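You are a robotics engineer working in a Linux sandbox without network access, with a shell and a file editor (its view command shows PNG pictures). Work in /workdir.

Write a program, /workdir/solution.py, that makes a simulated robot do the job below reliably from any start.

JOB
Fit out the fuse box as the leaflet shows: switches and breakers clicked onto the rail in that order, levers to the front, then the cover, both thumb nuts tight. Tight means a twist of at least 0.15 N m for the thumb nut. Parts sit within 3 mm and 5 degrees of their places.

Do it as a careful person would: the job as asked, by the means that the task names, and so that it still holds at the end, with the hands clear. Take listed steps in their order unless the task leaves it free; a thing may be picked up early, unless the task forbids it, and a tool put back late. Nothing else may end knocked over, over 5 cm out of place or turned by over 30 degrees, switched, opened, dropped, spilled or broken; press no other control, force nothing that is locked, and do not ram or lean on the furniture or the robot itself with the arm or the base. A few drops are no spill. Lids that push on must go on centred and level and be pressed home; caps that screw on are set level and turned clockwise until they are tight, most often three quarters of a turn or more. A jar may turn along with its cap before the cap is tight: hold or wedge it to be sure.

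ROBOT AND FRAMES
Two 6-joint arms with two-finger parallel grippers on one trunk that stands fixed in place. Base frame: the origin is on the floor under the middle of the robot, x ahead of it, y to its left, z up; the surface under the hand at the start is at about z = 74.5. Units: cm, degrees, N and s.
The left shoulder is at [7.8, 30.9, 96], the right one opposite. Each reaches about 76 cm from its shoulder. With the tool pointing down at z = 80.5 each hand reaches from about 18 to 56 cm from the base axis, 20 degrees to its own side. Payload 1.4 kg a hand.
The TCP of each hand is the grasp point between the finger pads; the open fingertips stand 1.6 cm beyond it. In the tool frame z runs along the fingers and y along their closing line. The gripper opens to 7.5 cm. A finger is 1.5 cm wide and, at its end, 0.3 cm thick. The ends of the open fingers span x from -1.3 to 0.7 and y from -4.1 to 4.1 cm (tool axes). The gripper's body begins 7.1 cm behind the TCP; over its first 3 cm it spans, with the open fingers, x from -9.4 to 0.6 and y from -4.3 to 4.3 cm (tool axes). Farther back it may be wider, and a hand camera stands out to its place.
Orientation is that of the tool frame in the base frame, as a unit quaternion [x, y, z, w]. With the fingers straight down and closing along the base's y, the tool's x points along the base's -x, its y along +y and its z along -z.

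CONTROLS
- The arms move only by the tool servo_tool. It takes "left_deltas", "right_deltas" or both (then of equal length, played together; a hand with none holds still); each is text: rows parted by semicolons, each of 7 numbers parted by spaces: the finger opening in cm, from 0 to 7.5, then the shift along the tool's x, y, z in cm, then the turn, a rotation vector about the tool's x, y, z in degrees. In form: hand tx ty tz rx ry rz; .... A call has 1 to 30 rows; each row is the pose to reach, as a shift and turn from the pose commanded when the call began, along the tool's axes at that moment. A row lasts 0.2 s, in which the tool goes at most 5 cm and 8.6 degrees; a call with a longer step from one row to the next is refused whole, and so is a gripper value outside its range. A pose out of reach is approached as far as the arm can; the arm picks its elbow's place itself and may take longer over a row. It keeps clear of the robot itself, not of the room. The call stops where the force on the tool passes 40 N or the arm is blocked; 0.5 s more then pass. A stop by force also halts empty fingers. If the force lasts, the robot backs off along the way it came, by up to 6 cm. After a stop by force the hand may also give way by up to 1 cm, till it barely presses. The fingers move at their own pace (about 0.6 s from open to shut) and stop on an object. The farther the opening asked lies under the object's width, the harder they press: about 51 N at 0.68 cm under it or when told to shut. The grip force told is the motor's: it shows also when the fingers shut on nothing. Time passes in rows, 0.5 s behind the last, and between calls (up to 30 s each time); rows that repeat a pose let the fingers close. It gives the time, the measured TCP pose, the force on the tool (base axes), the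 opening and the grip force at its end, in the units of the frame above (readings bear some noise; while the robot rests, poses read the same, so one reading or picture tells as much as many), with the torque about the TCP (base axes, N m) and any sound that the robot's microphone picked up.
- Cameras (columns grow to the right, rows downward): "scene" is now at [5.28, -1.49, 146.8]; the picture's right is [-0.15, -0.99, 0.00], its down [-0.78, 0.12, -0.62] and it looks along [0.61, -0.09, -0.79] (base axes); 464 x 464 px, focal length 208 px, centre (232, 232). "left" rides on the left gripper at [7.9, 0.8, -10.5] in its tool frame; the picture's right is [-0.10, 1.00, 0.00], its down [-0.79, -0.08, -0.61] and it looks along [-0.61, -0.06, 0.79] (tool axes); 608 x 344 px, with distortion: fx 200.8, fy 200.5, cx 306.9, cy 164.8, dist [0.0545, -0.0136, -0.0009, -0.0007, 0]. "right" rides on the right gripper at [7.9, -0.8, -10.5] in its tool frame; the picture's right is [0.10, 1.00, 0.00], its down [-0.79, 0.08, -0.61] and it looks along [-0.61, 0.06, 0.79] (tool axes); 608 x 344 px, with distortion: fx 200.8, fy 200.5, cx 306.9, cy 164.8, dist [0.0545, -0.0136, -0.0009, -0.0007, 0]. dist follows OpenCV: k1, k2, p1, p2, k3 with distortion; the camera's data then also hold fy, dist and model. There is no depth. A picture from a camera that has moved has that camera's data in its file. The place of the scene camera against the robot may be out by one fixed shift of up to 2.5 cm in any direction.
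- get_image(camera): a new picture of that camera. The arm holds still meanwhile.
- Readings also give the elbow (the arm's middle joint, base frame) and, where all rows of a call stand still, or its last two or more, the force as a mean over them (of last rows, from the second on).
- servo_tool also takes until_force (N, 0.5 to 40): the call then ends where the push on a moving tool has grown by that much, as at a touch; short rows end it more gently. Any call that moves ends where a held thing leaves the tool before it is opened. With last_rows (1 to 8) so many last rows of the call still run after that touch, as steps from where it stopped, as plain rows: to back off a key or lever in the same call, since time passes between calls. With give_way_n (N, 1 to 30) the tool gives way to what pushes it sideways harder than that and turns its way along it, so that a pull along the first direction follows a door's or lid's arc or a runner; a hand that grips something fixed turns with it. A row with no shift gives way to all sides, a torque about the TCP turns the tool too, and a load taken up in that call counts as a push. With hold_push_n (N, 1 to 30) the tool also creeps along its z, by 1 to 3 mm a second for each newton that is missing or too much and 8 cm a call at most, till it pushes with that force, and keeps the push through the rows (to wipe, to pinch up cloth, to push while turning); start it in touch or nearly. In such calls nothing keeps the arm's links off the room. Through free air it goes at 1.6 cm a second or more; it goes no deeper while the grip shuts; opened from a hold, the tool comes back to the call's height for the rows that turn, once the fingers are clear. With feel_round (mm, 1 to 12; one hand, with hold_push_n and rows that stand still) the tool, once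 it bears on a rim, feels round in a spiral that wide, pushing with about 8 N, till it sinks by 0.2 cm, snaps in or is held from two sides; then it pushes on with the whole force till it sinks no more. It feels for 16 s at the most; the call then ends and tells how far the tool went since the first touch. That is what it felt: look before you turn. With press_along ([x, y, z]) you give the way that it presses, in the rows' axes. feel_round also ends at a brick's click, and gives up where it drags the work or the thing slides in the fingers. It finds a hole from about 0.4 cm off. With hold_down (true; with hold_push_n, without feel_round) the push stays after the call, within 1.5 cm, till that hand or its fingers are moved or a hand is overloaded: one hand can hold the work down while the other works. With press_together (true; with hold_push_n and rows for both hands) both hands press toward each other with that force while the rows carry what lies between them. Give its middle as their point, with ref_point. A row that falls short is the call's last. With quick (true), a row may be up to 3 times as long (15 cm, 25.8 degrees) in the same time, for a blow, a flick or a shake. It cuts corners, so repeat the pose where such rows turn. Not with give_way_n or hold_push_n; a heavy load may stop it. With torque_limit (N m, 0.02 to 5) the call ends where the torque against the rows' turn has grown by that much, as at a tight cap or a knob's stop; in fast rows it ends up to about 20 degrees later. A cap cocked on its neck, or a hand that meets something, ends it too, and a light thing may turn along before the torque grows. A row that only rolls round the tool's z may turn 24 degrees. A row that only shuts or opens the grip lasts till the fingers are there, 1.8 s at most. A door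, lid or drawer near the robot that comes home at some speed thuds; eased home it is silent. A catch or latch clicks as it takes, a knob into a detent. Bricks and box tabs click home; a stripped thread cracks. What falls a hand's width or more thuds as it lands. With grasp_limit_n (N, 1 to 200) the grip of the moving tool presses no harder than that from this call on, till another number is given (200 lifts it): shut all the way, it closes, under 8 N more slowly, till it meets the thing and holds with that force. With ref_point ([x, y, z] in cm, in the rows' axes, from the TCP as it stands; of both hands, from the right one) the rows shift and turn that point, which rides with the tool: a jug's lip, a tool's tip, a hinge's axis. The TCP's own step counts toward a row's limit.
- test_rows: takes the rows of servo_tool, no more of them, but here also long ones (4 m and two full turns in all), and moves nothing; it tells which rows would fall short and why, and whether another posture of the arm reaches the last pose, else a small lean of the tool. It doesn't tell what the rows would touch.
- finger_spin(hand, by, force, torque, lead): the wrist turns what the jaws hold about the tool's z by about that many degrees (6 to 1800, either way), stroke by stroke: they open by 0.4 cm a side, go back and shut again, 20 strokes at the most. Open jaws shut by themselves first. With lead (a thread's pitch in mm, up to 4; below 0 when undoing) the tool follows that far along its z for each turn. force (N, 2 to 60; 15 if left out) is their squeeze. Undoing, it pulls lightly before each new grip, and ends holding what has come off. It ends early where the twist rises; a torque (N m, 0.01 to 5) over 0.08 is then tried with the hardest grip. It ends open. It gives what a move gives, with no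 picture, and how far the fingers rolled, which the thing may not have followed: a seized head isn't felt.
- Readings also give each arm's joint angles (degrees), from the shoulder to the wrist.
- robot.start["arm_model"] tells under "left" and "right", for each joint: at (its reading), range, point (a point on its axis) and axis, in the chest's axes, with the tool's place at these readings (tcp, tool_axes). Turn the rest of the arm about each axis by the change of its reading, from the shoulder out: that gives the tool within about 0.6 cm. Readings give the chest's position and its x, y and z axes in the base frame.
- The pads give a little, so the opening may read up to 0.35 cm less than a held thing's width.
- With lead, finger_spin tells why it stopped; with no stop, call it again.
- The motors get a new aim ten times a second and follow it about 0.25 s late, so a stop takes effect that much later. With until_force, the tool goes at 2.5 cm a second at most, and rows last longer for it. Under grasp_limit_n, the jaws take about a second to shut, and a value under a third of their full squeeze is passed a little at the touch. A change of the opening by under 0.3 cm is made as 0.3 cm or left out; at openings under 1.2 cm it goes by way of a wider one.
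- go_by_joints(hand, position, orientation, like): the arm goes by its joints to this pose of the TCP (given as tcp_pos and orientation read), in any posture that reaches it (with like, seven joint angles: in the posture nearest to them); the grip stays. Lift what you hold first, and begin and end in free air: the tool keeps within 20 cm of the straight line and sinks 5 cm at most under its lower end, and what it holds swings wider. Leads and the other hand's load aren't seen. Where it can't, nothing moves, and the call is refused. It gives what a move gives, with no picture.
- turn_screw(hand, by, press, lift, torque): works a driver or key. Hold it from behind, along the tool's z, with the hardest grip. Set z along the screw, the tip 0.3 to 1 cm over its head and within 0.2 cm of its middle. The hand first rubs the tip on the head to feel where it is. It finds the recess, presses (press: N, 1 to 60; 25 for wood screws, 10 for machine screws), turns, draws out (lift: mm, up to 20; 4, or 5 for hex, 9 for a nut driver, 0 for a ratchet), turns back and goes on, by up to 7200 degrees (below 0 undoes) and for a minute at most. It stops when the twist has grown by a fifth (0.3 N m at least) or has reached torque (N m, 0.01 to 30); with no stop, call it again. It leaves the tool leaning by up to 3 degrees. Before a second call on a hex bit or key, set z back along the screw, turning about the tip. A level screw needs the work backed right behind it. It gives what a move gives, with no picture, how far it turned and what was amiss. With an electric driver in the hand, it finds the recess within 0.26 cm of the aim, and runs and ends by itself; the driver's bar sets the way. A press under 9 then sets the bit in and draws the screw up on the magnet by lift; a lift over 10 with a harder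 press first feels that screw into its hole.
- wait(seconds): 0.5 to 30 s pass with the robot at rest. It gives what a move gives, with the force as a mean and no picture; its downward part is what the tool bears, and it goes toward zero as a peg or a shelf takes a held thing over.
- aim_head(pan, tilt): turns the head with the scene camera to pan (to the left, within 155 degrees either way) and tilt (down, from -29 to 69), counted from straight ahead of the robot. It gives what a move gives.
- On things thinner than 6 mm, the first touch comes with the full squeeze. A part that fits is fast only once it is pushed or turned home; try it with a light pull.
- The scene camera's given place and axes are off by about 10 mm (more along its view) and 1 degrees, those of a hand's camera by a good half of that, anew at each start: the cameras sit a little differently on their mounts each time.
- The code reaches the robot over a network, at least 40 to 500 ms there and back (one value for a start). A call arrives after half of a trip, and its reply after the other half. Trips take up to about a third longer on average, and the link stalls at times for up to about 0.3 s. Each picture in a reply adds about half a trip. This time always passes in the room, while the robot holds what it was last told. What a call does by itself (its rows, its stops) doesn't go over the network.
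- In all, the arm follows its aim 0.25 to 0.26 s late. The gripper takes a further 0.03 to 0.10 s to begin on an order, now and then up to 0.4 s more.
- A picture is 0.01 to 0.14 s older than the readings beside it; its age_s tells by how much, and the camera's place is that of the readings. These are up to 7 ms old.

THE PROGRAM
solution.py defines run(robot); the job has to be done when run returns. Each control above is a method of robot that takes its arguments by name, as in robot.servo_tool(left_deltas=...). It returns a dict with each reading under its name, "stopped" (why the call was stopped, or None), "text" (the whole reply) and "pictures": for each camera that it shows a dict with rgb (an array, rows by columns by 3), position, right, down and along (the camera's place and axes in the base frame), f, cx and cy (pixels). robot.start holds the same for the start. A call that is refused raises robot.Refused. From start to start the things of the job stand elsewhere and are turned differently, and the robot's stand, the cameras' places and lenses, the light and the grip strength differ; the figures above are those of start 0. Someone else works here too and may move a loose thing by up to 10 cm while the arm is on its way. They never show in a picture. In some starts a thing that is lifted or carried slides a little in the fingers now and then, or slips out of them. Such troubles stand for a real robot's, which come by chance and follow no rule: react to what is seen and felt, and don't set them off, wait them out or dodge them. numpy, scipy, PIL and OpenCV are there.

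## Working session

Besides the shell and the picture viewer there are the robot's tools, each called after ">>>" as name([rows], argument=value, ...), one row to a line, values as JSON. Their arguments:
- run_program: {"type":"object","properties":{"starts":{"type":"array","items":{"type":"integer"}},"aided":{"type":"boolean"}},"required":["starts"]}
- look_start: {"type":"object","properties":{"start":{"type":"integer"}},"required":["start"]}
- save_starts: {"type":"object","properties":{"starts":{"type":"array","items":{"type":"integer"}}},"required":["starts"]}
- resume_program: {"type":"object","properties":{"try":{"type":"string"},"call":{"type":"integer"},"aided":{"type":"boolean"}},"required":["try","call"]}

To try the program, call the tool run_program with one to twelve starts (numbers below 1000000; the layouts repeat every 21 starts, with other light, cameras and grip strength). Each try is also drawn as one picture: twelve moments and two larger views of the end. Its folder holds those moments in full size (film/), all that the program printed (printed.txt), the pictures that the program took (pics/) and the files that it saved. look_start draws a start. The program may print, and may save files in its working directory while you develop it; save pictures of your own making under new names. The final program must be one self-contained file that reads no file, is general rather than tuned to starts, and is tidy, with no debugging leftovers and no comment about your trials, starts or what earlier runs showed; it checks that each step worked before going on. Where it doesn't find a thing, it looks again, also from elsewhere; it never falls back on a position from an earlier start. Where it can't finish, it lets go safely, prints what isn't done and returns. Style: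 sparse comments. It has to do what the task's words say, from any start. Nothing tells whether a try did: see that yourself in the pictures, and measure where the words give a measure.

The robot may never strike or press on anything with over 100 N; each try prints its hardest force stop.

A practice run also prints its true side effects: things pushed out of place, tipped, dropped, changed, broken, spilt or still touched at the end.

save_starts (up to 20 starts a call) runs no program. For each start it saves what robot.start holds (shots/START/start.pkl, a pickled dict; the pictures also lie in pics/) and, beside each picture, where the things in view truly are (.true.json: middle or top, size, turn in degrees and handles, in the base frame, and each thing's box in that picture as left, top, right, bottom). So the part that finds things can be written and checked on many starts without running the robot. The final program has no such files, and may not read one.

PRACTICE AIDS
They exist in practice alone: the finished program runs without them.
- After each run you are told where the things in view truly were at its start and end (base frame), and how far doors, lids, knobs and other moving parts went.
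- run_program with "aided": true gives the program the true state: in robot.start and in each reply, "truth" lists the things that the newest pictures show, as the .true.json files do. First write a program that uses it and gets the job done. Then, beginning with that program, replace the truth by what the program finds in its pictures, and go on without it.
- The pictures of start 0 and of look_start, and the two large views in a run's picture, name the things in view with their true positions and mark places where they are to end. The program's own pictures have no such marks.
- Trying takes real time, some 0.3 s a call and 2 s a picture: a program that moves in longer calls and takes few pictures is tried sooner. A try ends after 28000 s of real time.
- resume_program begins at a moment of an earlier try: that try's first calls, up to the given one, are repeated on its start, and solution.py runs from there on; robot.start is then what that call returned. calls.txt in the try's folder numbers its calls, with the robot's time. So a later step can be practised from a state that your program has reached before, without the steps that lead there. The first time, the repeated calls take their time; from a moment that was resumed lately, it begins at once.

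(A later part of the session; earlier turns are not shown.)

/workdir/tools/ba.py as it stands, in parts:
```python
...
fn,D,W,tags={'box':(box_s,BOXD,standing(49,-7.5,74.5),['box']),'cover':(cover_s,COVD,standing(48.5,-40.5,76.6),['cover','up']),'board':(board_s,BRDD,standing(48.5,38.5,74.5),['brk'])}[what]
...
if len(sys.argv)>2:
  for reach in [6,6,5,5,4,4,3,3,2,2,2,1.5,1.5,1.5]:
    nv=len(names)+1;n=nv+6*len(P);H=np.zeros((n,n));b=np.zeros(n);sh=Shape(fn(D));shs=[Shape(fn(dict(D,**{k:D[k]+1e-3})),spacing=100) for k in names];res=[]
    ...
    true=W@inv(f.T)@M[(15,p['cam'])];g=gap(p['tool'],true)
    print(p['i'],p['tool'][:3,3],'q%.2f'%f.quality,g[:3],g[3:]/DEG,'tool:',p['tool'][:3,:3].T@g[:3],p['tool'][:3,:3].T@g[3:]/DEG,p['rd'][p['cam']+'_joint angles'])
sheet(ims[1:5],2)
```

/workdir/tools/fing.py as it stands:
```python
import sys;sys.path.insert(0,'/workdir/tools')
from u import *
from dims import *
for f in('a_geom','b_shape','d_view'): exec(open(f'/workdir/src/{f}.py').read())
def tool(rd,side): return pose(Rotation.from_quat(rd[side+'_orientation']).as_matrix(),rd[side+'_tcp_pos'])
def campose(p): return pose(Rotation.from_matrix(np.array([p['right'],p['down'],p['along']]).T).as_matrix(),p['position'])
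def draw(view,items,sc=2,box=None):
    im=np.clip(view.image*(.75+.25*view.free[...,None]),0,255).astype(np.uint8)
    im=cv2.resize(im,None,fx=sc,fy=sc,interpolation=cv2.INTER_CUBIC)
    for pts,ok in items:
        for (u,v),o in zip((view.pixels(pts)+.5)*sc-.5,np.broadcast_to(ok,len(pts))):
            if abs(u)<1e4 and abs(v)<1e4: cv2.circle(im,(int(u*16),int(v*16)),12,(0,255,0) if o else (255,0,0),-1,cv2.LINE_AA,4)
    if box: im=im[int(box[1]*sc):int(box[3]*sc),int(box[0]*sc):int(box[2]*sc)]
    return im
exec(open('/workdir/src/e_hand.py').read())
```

View /workdir/v/a.png

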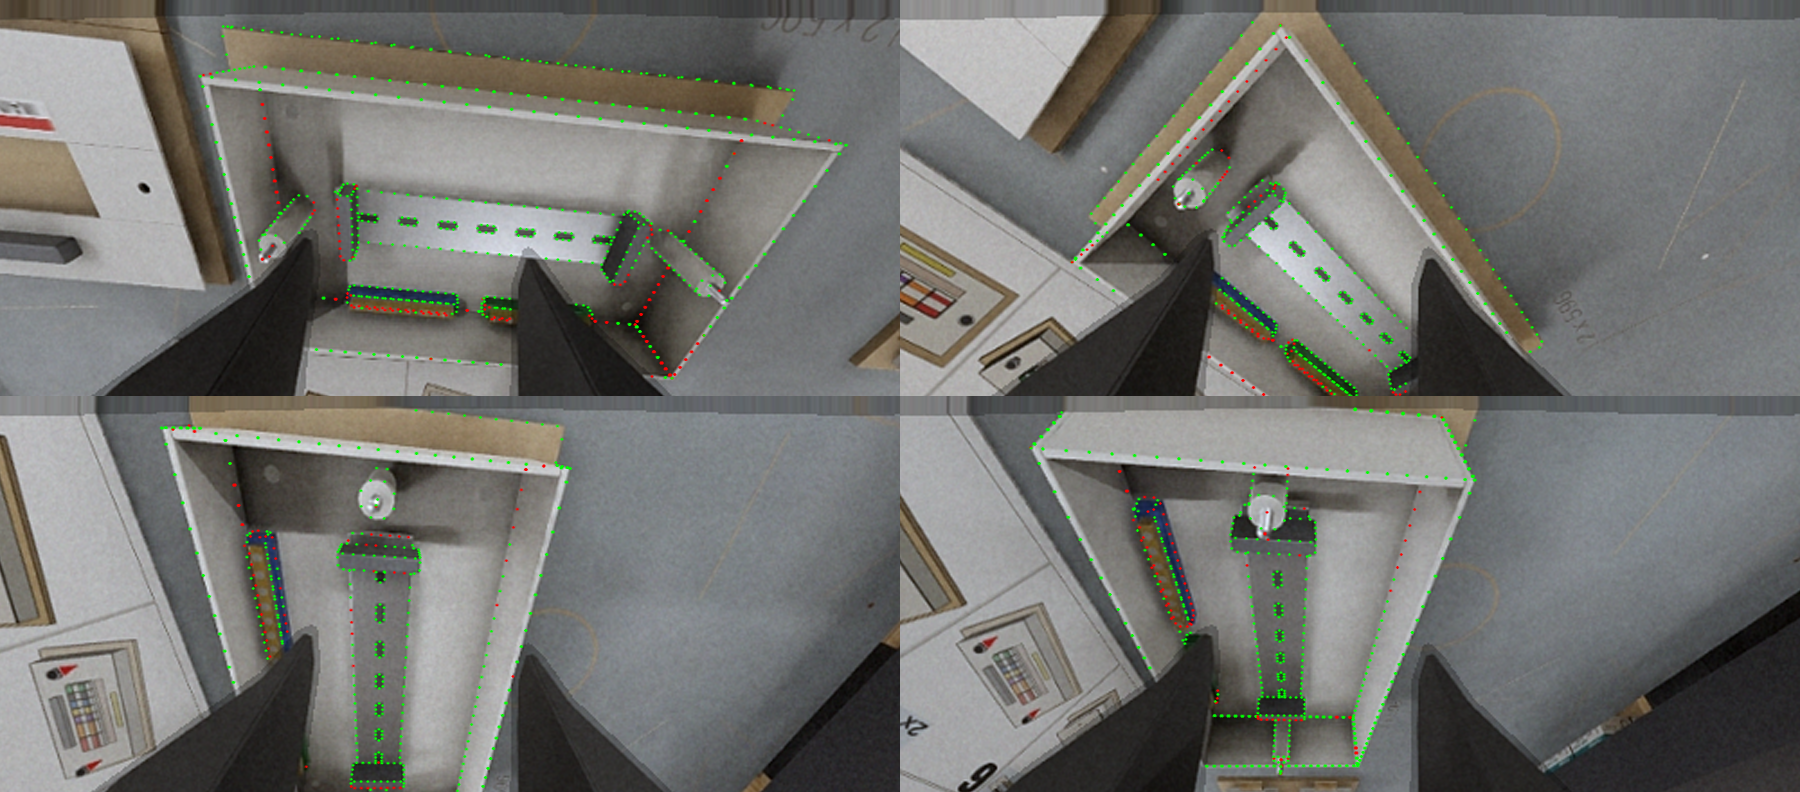

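```bash
cd /workdir; python3 - <<'E'
import re
s=open('tools/dims.py').read()
s=re.sub(r'BOXD=.*','BOXD=dict(bz=1.5,wx=7.5,wy=13.5,wt=.3,wz=7.05,fz=1.8,rx=1.75,ry=9.5,rz=2.55,sx=2.1,sy0=8.2,sy1=9.,sz=4.5,slp=2.5,slw=.25,sll=.6,py=11.8,pr=.7,pz=7.05,str=.25,tx0=5.8,tx1=7.2,ty0=1,ty1=9,tz=2.4,ux0=6.1,ux1=6.9,uy0=1.3,uy1=8.7,uz=3.1,cx=0)',s)
s=s.replace('hy=11.6','hy=11.8')
open('tools/dims.py','w').write(s)
s=open('tools/ba.py').read()
s=s.replace("for reach in [6,6,5,5,4,4,3,3,2,2,2,1.5,1.5,1.5]:","for reach in ([5,4,4,3,3] if len(sys.argv)>3 else [])+[2,2,2,1.5,1.5,1.5,1.2,1.2,1.2,1.2]:")
s=s.replace(",p['rd'][p['cam']+'_joint angles'])",")")
open('tools/ba.py','w').write(s)
E
python3 tools/ba.py box 1e9 | head -1; python3 tools/ba.py box 0.01 | head -1;  python3 tools/ba.py cover 0.01 w; cp v/a.png v/b.png;  python3 tools/ba.py board 0.01 w; python3 -c "
from PIL import Image
a=Image.open('v/a.png');b=Image.open('v/b.png');W=Image.new('RGB',(a.width,a.height*2));W.paste(a,(0,0));W.paste(b,(0,a.height));W.save('v/a.png')"
```

```text
0.23345172067336445 200.80000001750085 bz=1.480,wx=7.499,wy=13.515,wt=0.279,wz=7.078,fz=1.710,rx=1.723,ry=9.494,rz=2.510,sx=2.066,sy0=8.180,sy1=8.944,sz=4.484,slp=2.503,slw=0.246,sll=0.596,py=11.818,pr=0.707,pz=7.101,str=0.227,tx0=5.793,tx1=6.936,ty0=1.028,ty1=8.970,tz=2.885,ux0=5.906,ux1=7.130,uy0=1.414,uy1=8.711,uz=2.854,cx=-0.002
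0.2325232519704073 201.5349938791807 bz=1.488,wx=7.502,wy=13.519,wt=0.279,wz=7.081,fz=1.715,rx=1.722,ry=9.487,rz=2.522,sx=2.065,sy0=8.174,sy1=8.940,sz=4.494,slp=2.501,slw=0.245,sll=0.596,py=11.816,pr=0.707,pz=7.107,str=0.228,tx0=5.789,tx1=6.928,ty0=1.026,ty1=8.964,tz=2.900,ux0=5.894,ux1=7.121,uy0=1.406,uy1=8.705,uz=2.752,cx=-0.004
0.22697405704435372 199.95050326812267 t=0.233,w0=-2.336,w1=2.340,wy=8.228,hx=-0.030,hy=11.791,hr=0.300,b0=3.872,b1=5.074,by=5.951,lx0=-3.480,lx1=-2.898,lg=0.113,kx0=-6.607,kx1=-5.410,ky=4.502,pit=1.804
2 [ 43.98 -39.23  89.5 ] q1.00 [0.03 0.16 0.26] [ 0.42  3.33 -0.41] tool: [-0.03  0.16 -0.26] [-0.42  3.33  0.4 ]
4 [ 46.08 -39.33  81.58] q0.98 [-0.04  0.19  0.25] [ 0.4   3.38 -0.4 ] tool: [ 0.04  0.19 -0.25] [-0.4   3.39  0.38]
6 [ 48.   -32.17  81.45] q0.98 [-0.05 -0.01  0.24] [-0.32  3.38 -0.37] tool: [ 0.04 -0.01 -0.24] [0.32 3.38 0.36]
8 [ 47.06 -44.02  83.27] q1.00 [-0.04  0.38 -0.07] [ 0.4   3.05 -0.18] tool: [-0.38  0.04  0.08] [-3.05 -0.4   0.19]
10 [ 45.3  -39.28  82.47] q1.00 [ 0.12 -0.04  0.12] [-0.51  2.93 -0.3 ] tool: [ 0.09 -0.12 -0.09] [-2.78  0.52 -0.96]
12 [ 40.95 -38.83  85.41] q0.99 [-0.01  0.29  0.18] [-0.13  3.21 -0.12] tool: [-0.2   0.21 -0.18] [-2.2   2.35  0.11]
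14 [ 48.79 -37.79  85.28] q0.99 [ 0.02  0.45 -0.  ] [ 0.78  3.21 -0.16] tool: [0.45 0.02 0.01] [3.21 0.79 0.17]
24 [ 37.65 -29.04  91.55] q1.00 [-0.   -0.11  0.21] [-0.57  3.24 -0.39] tool: [ 0.   -0.11 -0.21] [0.58 3.23 0.4 ]
0.29102365215359227 201.1763615241925 sh=4.789,nx=2.270,nz=6.409,gx=1.868,gz=0.057,l0=-1.456,l1=-0.721,lm=0.152,p0=0.956,p1=2.123,pm=0.093,scx=3.197,scr=0.294,dw=-0.072,L=4.119,top=7.113,bt=0.695,stx=1.716,sty=10.531
48 [41.01 37.16 91.64] q0.87 [-0.02 -0.14  0.2 ] [-1.54  2.    3.47] tool: [ 0.02 -0.14 -0.2 ] [ 1.51  2.02 -3.47]
50 [43.83 31.01 87.66] q0.89 [-0.05  0.04  0.24] [-0.98  2.2   3.51] tool: [ 0.05  0.04 -0.24] [ 0.97  2.2  -3.51]
52 [52.73 33.04 88.2 ] q0.89 [-0.22 -0.13  0.09] [-1.29  2.37  3.22] tool: [ 0.21 -0.13 -0.11] [ 1.    2.38 -3.31]
54 [47.7  33.87 87.33] q0.87 [ 0.25 -0.1   0.08] [-1.3   2.18  3.3 ] tool: [ 0.1  -0.25 -0.08] [-2.18  1.32 -3.28]
56 [47.66 29.25 86.68] q0.88 [0.22 0.18 0.04] [-0.98  1.65  3.4 ] tool: [-0.19 -0.22  0.  ] [-2.46  1.01 -2.86]
58 [41.24 25.1  88.47] q0.90 [0.14 0.11 0.19] [-0.49  2.2   3.52] tool: [-0.17 -0.02 -0.19] [-1.23  1.9  -3.51]
60 [46.09 35.97 88.26] q0.86 [-0.29  0.13  0.01] [-0.84  2.29  3.32] tool: [ 0.13 -0.29 -0.  ] [ 2.3  -0.85 -3.31]
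37 [39.43 37.24 93.14] q0.89 [-0.2  -0.22  0.04] [-2.07  2.2   3.3 ] tool: [ 0.19 -0.22 -0.07] [ 1.47  2.2  -3.61]
39 [48.83 37.23 90.91] q0.86 [-0.29 -0.03 -0.17] [-2.36  2.34  3.07] tool: [ 0.33 -0.04  0.06] [ 1.18  2.35 -3.68]
43 [40.34 37.01 90.79] q0.79 [-0.23 -0.39 -0.49] [-3.1   2.29  2.42] tool: [ 0.47 -0.39  0.27] [ 1.18  2.29 -3.75]
45 [40.88 19.26 90.8 ] q0.91 [-0.14  0.41 -0.15] [-0.79  2.74  3.05] tool: [0.18 0.41 0.09] [-0.31  2.72 -3.15]
```

View /workdir/v/a.png

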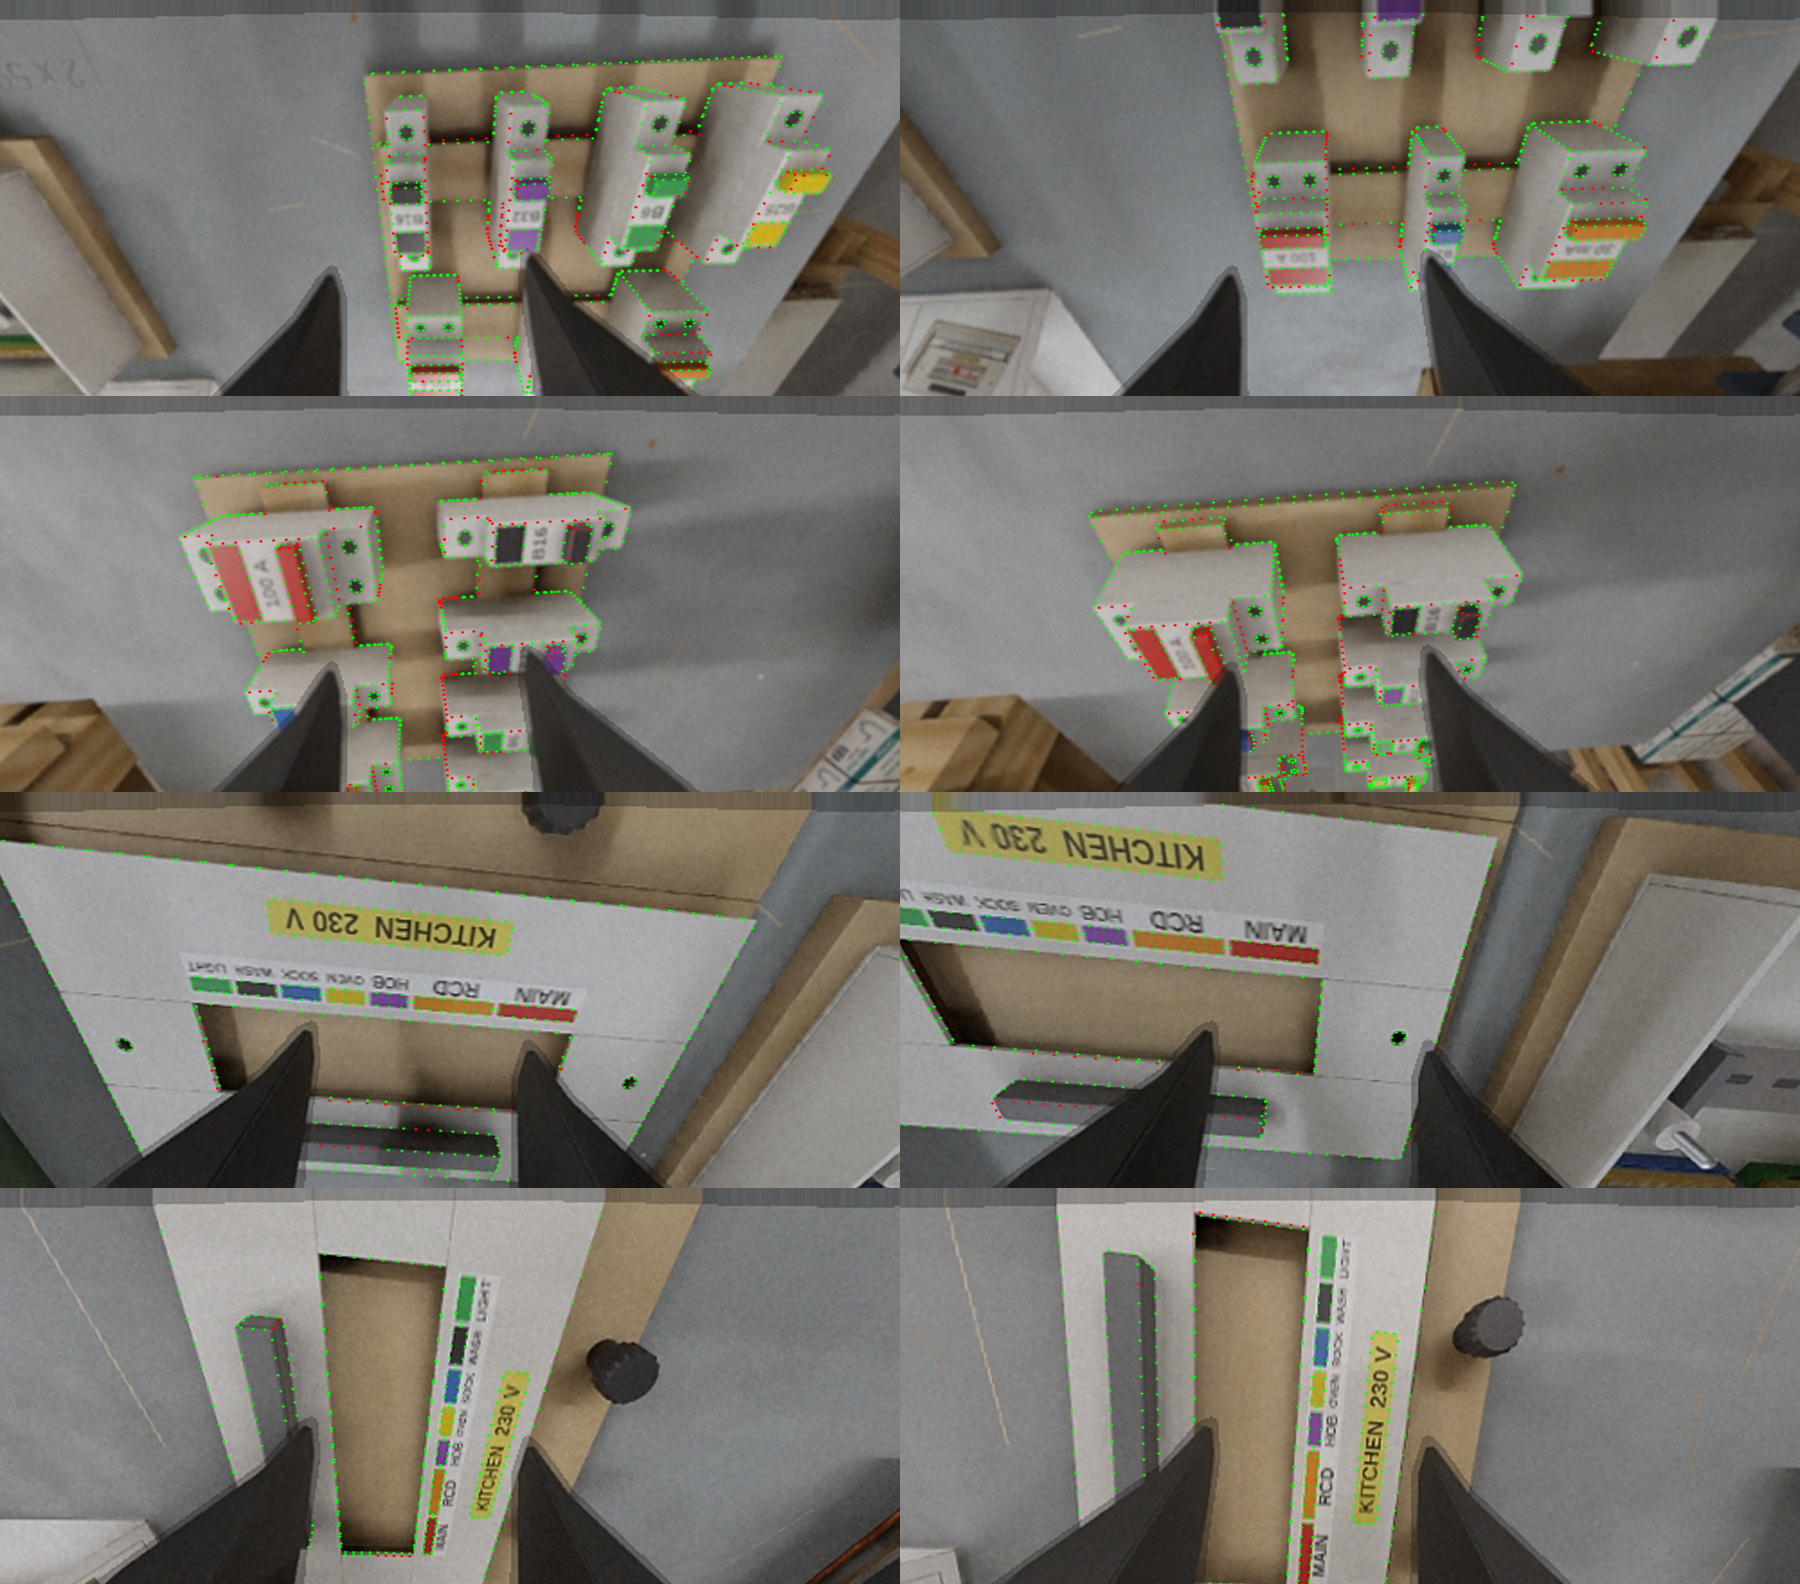

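```bash
cd /workdir; ls; ls src tools exp runs; wc -l src/* tools/*.py exp/*; cat src/a_geom.py src/b_shape.py
```

```text
exp
pics
runs
shots
solution.py
src
start0
tools
v
exp:
e1.py
e2.py
e3.py
lib0.py

runs:
002_start0
004_start15
005_start15
006_start11
006_start2
006_start6
006_start7

src:
a_geom.py
b_shape.py
d_view.py
e_hand.py

tools:
ba.py
dims.py
dry.py
fba.py
fing.py
kin.py
lay.py
m.py
mounts.pkl
u.py
   74 src/a_geom.py
   87 src/b_shape.py
  182 src/d_view.py
   27 src/e_hand.py
   36 tools/ba.py
   38 tools/dims.py
   11 tools/dry.py
   59 tools/fba.py
   15 tools/fing.py
   37 tools/kin.py
   11 tools/lay.py
   17 tools/m.py
   27 tools/u.py
   29 exp/e1.py
   42 exp/e2.py
   13 exp/e3.py
   44 exp/lib0.py
  749 total
"""Fits out the fuse box: switches and breakers, cover, thumb nuts. Lengths are in cm."""
import itertools

import cv2
import numpy as np
from scipy.spatial.transform import Rotation

X, Y, Z = np.eye(3)
DEG = np.pi / 180


# ---------------------------------------------------------------- poses

def unit(v):
    return v / (np.linalg.norm(v, axis=-1, keepdims=True) + 1e-12)


def pose(turn=None, place=(0, 0, 0)):
    T = np.eye(4)
    if turn is not None:
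        T[:3, :3] = turn
    T[:3, 3] = place
    return T


def rot(vector):
    return cv2.Rodrigues(np.asarray(vector, float))[0]


def rotvec(turn):
    return Rotation.from_matrix(turn).as_rotvec()


def shift(x=0.0, y=0.0, z=0.0):
    return pose(None, (x, y, z))


def spin(axis, degrees, about=(0, 0, 0)):
    turn = rot(np.asarray(axis) * degrees * DEG)
    return pose(turn, about - turn @ about)


def inv(T):
    return pose(T[:3, :3].T, -T[:3, :3].T @ T[:3, 3])


def carry(T, points):
    return np.asarray(points, float) @ T[:3, :3].T + T[:3, 3]


def nudged(T, step):
    """T shifted by step[:3] and turned about its own origin by step[3:], in the outer axes."""
    return pose(rot(step[3:]) @ T[:3, :3], T[:3, 3] + step[:3])


def gap(T, goal):
    return np.r_[goal[:3, 3] - T[:3, 3], rotvec(goal[:3, :3] @ T[:3, :3].T)]


def apart(T, goal):
    step = gap(T, goal)
    return np.linalg.norm(step[:3]), np.linalg.norm(step[3:]) / DEG


def yaw_of(T):
    return np.arctan2(T[1, 0] - T[0, 1], T[0, 0] + T[1, 1]) / DEG


def tilt_of(T):
    return np.arccos(np.clip(T[2, 2], -1, 1)) / DEG


def standing(x, y, z, yaw=0.0):
    return shift(x, y, z) @ spin(Z, yaw)


# ---------------------------------------------------------------- solid models

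class Shape:
    """Blocks and upright cylinders, each given as (x range, y range, z range, colour, is round)."""

    def __init__(self, solids, spacing=0.45):
        self.solids = solids
        spans = np.sort(np.array([s[:3] for s in solids], float), axis=2)
        self.lo, self.hi = spans[:, :, 0], spans[:, :, 1]
        self.colour = np.array([s[3] for s in solids], float)
        self.round = np.array([len(s) > 4 for s in solids])
        self.spacing = spacing
        marks = [m for i in range(len(solids)) for m in self._fixed_marks(i)]
        self.marks = np.array(marks)

    def _steps(self, length):
        n = max(1, int(round(length / self.spacing / (1 + length / 25))))
        return (np.arange(n) + 0.5) / n

    def _fixed_marks(self, i):
        """Rows of: solid, place within its bounds (0 to 1), direction of the edge."""
        size = self.hi[i] - self.lo[i]
        levels = (1,) if size[2] < 0.05 else (0, 1)
        if self.round[i]:
            for a, w in itertools.product(2 * np.pi * self._steps(max(2.8, np.pi * size[0])), levels):
                yield i, 0.5 + np.cos(a) / 2, 0.5 + np.sin(a) / 2, w, -np.sin(a), np.cos(a), 0
            return
        for side, w in itertools.product((0, 1), levels):
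            yield from ((i, t, side, w, 1, 0, 0) for t in self._steps(size[0]))
            yield from ((i, side, t, w, 0, 1, 0) for t in self._steps(size[1]))
            if size[2] > 0.35:
                yield from ((i, side, w, t, 0, 0, 1) for t in self._steps(size[2]))

    def marks_from(self, eye):
        marks = [self.marks]
        for i in np.flatnonzero(self.round & (self.hi[:, 2] - self.lo[:, 2] > 0.35)):
            size = self.hi[i] - self.lo[i]
            to = (eye - self.lo[i] - size / 2)[:2]
            half = np.arccos(min(1.0, size[0] / 2 / (np.linalg.norm(to) + 1e-9)))
            for a in np.arctan2(to[1], to[0]) + np.array([-half, half]):
                marks.append([(i, 0.5 + np.cos(a) / 2, 0.5 + np.sin(a) / 2, t, 0, 0, 1)
                              for t in self._steps(size[2])])
        return np.vstack(marks)

    def points(self, marks):
        i = marks[:, 0].astype(int)
        return self.lo[i] + marks[:, 1:4] * (self.hi[i] - self.lo[i])

    def cast(self, eye, rays):
        """For each ray: how far along it the first solid lies, that solid, and the face's axis."""
        n = len(rays)
        depth, solid, face = np.full(n, np.inf), np.zeros(n, int), np.zeros(n, int)
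        slope = 1 / np.where(np.abs(rays) < 1e-9, 1e-9, rays)
        a, b = (self.lo.min(0) - eye) * slope, (self.hi.max(0) - eye) * slope
        some = np.flatnonzero(np.minimum(a, b).max(1) <= np.maximum(a, b).min(1))
        if not len(some):
            return depth, solid, face
        rays, slope = rays[some], slope[some].T[:, :, None].astype(np.float32)
        a = (self.lo - eye).T[:, None].astype(np.float32) * slope
        b = (self.hi - eye).T[:, None].astype(np.float32) * slope
        near, far = np.minimum(a, b), np.maximum(a, b)
        r = self.round
        if r.any():
            off = eye[:2] - (self.lo[r, :2] + self.hi[r, :2]) / 2
            square = (rays[:, :2] ** 2).sum(1)[:, None] + 1e-12
            mid = -rays[:, :2] @ off.T / square
            rest = mid ** 2 - ((off ** 2).sum(1) - (self.hi[r, 0] - self.lo[r, 0]) ** 2 / 4) / square
            half = np.where(rest > 0, np.sqrt(np.abs(rest)), -1)
            near[:2, :, r], far[:2, :, r] = mid - half, mid + half
        enter = near.max(0)
        enter[(enter > far.min(0)) | (enter <= 0)] = np.inf
        first, each = enter.argmin(1), np.arange(len(some))
        depth[some], solid[some], face[some] = enter[each, first], first, near[:, each, first].argmax(0)
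        return depth, solid, face


def cast_all(bodies, rays):
    """Depth, colour and face normal along camera rays; bodies are (shape, pose in the camera)."""
    depth = np.full(len(rays), 1e4)
    colour, normal = np.tile(np.array(TABLE, float), (len(rays), 1)), np.zeros((len(rays), 3))
    for shape, T in bodies:
        t, solid, face = shape.cast(inv(T)[:3, 3], rays @ T[:3, :3])
        hit = t < depth
        depth[hit], colour[hit], normal[hit] = t[hit], shape.colour[solid[hit]], T[:3, :3].T[face[hit]]
    return depth, colour, normal
```

```bash
cd /workdir; cat src/d_view.py src/e_hand.py
```

```text
# ---------------------------------------------------------------- pictures

class View:
    """A picture as an ideal pinhole camera would have taken it."""

    def __init__(self, picture):
        image = np.asarray(picture["rgb"], np.float32)
        h, w = image.shape[:2]
        self.f, self.centre = picture["f"], np.array([picture["cx"], picture["cy"]]) - 0.5
        self.free = np.ones((h, w), np.uint8)
        if picture.get("dist") is not None:
            ideal = np.array([[self.f, 0, self.centre[0]], [0, self.f, self.centre[1]], [0, 0, 1]])
            lens = ideal.copy()
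            lens[1, 1] = picture.get("fy", self.f)
            maps = cv2.initUndistortRectifyMap(lens, np.asarray(picture["dist"], float), None, ideal, (w, h), cv2.CV_32FC1)
            image = cv2.remap(image, *maps, cv2.INTER_CUBIC, borderMode=cv2.BORDER_REPLICATE)
            self.free = cv2.remap(self.free, *maps, cv2.INTER_NEAREST)
        self.free = cv2.erode(self.free, np.ones((5, 5), np.uint8), borderValue=0)
        self.image = self._balanced(np.clip(image, 0, 255))

    @staticmethod
    def _balanced(image):
        pixels = cv2.blur(image, (5, 5))[::4, ::4].reshape(-1, 3)
        pixels = pixels[pixels.mean(1) >= np.median(pixels.mean(1))] + 1
        tints = pixels / pixels.mean(1, keepdims=True)
        cast = np.median(tints, axis=0)
        for _ in range(3):
            off = np.linalg.norm(tints - cast, axis=1)
            cast = tints[off <= np.median(off)].mean(0)
        return (image * (140 / np.median(pixels) / cast)).astype(np.float32)

    def pixels(self, points):
        return self.f * points[..., :2] / np.maximum(points[..., 2:], 0.5) + self.centre

    def rays(self, pixels):
        pixels = np.asarray(pixels, float)
        return np.concatenate([(pixels - self.centre) / self.f, np.ones(pixels.shape[:-1] + (1,))], -1)

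    def shows(self, pixels):
        h, w = self.free.shape
        u, v = np.clip(np.rint(pixels), 0, (w - 1, h - 1)).astype(int).T
        return self.free[v, u].T > 0

    def hide(self, points, margin):
        hull = cv2.convexHull(np.rint(np.clip(self.pixels(points), -3000, 3000)).astype(np.int32))
        cv2.fillConvexPoly(self.free, hull, 0)
        cv2.polylines(self.free, [hull], True, 0, 2 * margin)

    def sample(self, pixels, image=None):
        grid = pixels.reshape(len(pixels), -1, 2).astype(np.float32)
        found = cv2.remap(self.image if image is None else image, grid, None, cv2.INTER_LINEAR,
                          borderMode=cv2.BORDER_REPLICATE)
        return found.reshape(pixels.shape[:-1] + (-1,))

    def across(self, points, directions):
        """Pixels of edge points and the edges' normals in the picture."""
        at = self.pixels(points)
        along = unit(self.pixels(points + 0.01 * directions) - at)
        return at, along[:, ::-1] * (-1, 1)

    def find_edges(self, at, normal, step, reach):
        """Offset and strength of the best edge on each normal; step is the expected change of colour, or 0."""
        offsets = np.arange(-np.ceil(reach) - 1.5, np.ceil(reach) + 1.6, 0.5)
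        along = normal[:, ::-1] * (1, -1)
        grid = (at[:, None, None] + offsets[:, None, None] * normal[:, None, None]
                + np.array([[-1.3], [0], [1.3]]) * along[:, None, None])
        profile = self.sample(grid).mean(2) @ OPPONENT
        change = (profile[:, 4:] - profile[:, :-4] + profile[:, 3:-1] - profile[:, 1:-3]) / 1.5
        known = np.abs(step).any(1)
        strength = np.where(known[:, None], np.einsum("nsc,nc->ns", change, step), np.linalg.norm(change, axis=2))
        left, mid, right = strength[:, :-2], strength[:, 1:-1], strength[:, 2:]
        offsets = offsets[3:-3]
        merit = np.where((mid >= left) & (mid > right) & (mid > 0), np.sqrt(np.abs(mid)), 0)
        merit = merit * np.exp(-0.5 * (offsets / reach) ** 2)
        each, best = np.arange(len(at)), merit.argmax(1)
        left, mid, right = left[each, best], mid[each, best], right[each, best]
        fine = np.clip(0.25 * (right - left) / np.maximum(2 * mid - left - right, 1e-6), -0.25, 0.25)
        return offsets[best] + fine, np.where(merit[each, best] > 0, mid, 0)

    def slopes(self, points, normal, origin):
        """How edge points move along their normals per shift and turn about origin (camera axes)."""
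        g = np.c_[normal, -(normal * points[:, :2]).sum(1) / points[:, 2]] * self.f / points[:, 2:]
        return np.c_[g, np.cross(points - origin, g)]


OPPONENT = np.array([[1 / 3, 1 / 3, 1 / 3], [0.7, -0.7, 0], [0.45, 0.45, -0.9]], np.float32).T


class Outline:
    """The edges that a shape at pose T (camera frame) shows among other bodies."""

    def __init__(self, view, shape, T, others=()):
        marks = shape.marks_from(inv(T)[:3, 3])
        points = carry(T, shape.points(marks))
        keep = (points[:, 2] > 3) & view.shows(view.pixels(points))
        keep &= np.linalg.norm(np.cross(unit(points), marks[:, 4:] @ T[:3, :3].T), axis=1) > 0.25
        marks, points = marks[keep], points[keep]
        bodies = [(shape, T)] + list(others)
        keep = cast_all(bodies, points / points[:, 2:])[0] > points[:, 2] - 0.06
        marks, points = marks[keep], points[keep]
        at, normal = view.across(points, marks[:, 4:] @ T[:3, :3].T)
        (d0, c0, n0), (d1, c1, n1) = (cast_all(bodies, view.rays(at + k * normal)) for k in (-0.9, 0.9))
        step = (c1 - c0) @ OPPONENT
        sure = (np.abs(step[:, 0]) > 62) | (np.linalg.norm(step[:, 1:], axis=1) > 25)
        step[:, 0] *= np.where(np.abs(step[:, 0]) > 66, 1, 0.4)
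        keep = (np.abs(step[:, 0]) > 5) | sure | (np.abs((n0 * n1).sum(1)) < 0.7) | (np.abs(d0 - d1) > 0.9)
        keep &= np.minimum(d0, d1) > points[:, 2] - 1.2
        self.marks, self.sure = marks[keep], sure[keep]
        self.points, self.directions = shape.points(self.marks), self.marks[:, 4:]
        self.step = (unit(step) * sure[:, None])[keep]

    def match(self, view, T, reach):
        """Slopes, offsets and weights of the edges found near this outline at pose T."""
        points = carry(T, self.points)
        if not len(points):
            return np.zeros((0, 6)), np.zeros(0), np.zeros(0)
        at, normal = view.across(points, self.directions @ T[:3, :3].T)
        offset, strength = view.find_edges(at, normal, self.step, reach)
        weight = np.clip((strength - 3.5) / 14, 0, 1) * np.where(self.sure, 1, 0.5) * view.shows(at)
        return view.slopes(points, normal, T[:3, 3]), offset, weight

    def scores(self, view, turns, places, blur):
        """How well each of many poses agrees with the blurred picture."""
        some = np.flatnonzero(self.sure) if blur > 1.5 and self.sure.sum() > 20 else np.arange(len(self.sure))
        some = some[np.linspace(0, len(some) - 1, min(len(some), 300)).astype(int)]
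        points = self.points[some] @ turns.transpose(0, 2, 1) + places[:, None]
        at = view.pixels(points)
        along = unit(view.pixels(points + 0.01 * self.directions[some] @ turns.transpose(0, 2, 1)) - at)
        side = along[..., ::-1] * (-1, 1) * (0.6 + blur)
        image = cv2.GaussianBlur(view.image, (0, 0), 0.7 * blur) @ OPPONENT
        change = view.sample(at + side, image) - view.sample(at - side, image)
        size = np.linalg.norm(change, axis=2)
        agree = (change * self.step[some]).sum(2)
        agree = np.where(self.sure[some], agree * np.abs(agree) / (size + 1e-6), 0.35 * size)
        return (agree / (size + 20) * view.shows(at)).mean(1)


def robust(offset, scale):
    return np.clip(1 - (offset / scale) ** 2, 0, 1) ** 2


def search(view, shape, T, spread, others=(), blurs=(5, 3.5, 2.5, 1.8, 1.2, 0.9), count=500):
    """Best pose near T; spread is a matrix that maps unit noise to steps in camera axes."""
    outline = Outline(view, shape, T, others)
    if len(outline.points) < 10:
        return T
    random = np.random.default_rng(0)
    kept, width = np.zeros((1, spread.shape[1])), 1.0
    for k, blur in enumerate(blurs):
        n = count * (4 if k == 0 else 1)
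        tries = kept[random.integers(len(kept), size=n)] + width * random.normal(size=(n, kept.shape[1]))
        tries = np.vstack([kept, tries])
        steps = tries @ spread.T
        score = outline.scores(view, Rotation.from_rotvec(steps[:, 3:]).as_matrix() @ T[:3, :3],
                               T[:3, 3] + steps[:, :3], blur)
        score -= 0.001 * (tries ** 2).sum(1)
        kept, width = tries[np.argsort(-score)[:20]], width * (0.4 if k == 0 else 0.62)
    return nudged(T, spread @ kept[0])


class Fit:
    """A shape's pose in the camera, refined on the picture's edges; prior is an information matrix."""

    def __init__(self, view, shape, T, others=(), prior=None, expected=None, reaches=(4, 3, 2, 1.5)):
        prior = np.diag([0.3] * 3 + [30] * 3) if prior is None else prior
        expected = T if expected is None else expected
        for k, reach in enumerate(reaches):
            if k in (0, len(reaches) - 2):
                outline = Outline(view, shape, T, others)
            slopes, offset, weight = outline.match(view, T, reach)
            step, pull = np.zeros(6), prior @ gap(T, expected)
            for scale in (2, 1.4, 1, 0.8):
                w = weight * robust(offset - slopes @ step, scale * reach)
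                self.information = (slopes.T * w) @ slopes
                step = np.linalg.solve(self.information + prior, (slopes.T * w) @ offset + pull)
            T = nudged(T, step)
        self.T, self.outline = T, outline
        self.hits = (np.abs(offset - slopes @ step) < 0.9) & (weight > 0.1)
        self.count = int(outline.sure.sum())
        self.quality = self.hits[outline.sure].sum() / max(self.count, 12)


# Corners of a finger's outline in the tool frame, y counted from the pad, and samples per edge.
FINGER = np.array([[0.6, 2.49, -5.2], [0.53, 2.08, -4.0], [0.49, 0.73, -0.66], [0.55, 0.31, 1.6], [0.82, -0.07, 1.62],
                   [-0.66, -0.035, 1.63], [-2.79, 0.07, -0.6], [-4.44, 0.195, -2.4]])
FINGER_SAMPLES = (3, 12, 6, 1, 2, 8, 8)


class Fingers(Outline):
    def __init__(self, opening):
        points, directions = [], []
        for side in (1, -1):
            corners = (FINGER + Y * opening / 2) * (1, side, 1)
            for a, b, n in zip(corners, corners[1:], FINGER_SAMPLES):
                points.append(np.linspace(a, b, n + 2)[1:-1])
                directions.append(np.tile(unit(b - a) * side, (n, 1)))
        self.points, self.directions = np.vstack(points), np.vstack(directions)
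        self.sure = np.ones(len(self.points), bool)
        self.step = np.tile(X, (len(self.points), 1))


def hide_gripper(view, tool, opening):
    blade = np.vstack([FINGER[:3], FINGER[6:], [(0.8, 0, -0.6), (0.8, 0, -6), (-9, 0.3, -4.5), (-9, 2.5, -6)]])
    for side, part in itertools.product((1, -1), (blade, FINGER[2:7])):
        view.hide(carry(tool, (part + Y * opening / 2) * (1, side, 1)), 3)
    half = max(5.0, opening / 2 + 2.6)
    view.hide(carry(tool, list(itertools.product((-9.4, 0.7), (-half, half), (-11, -5.2)))), 3)
```

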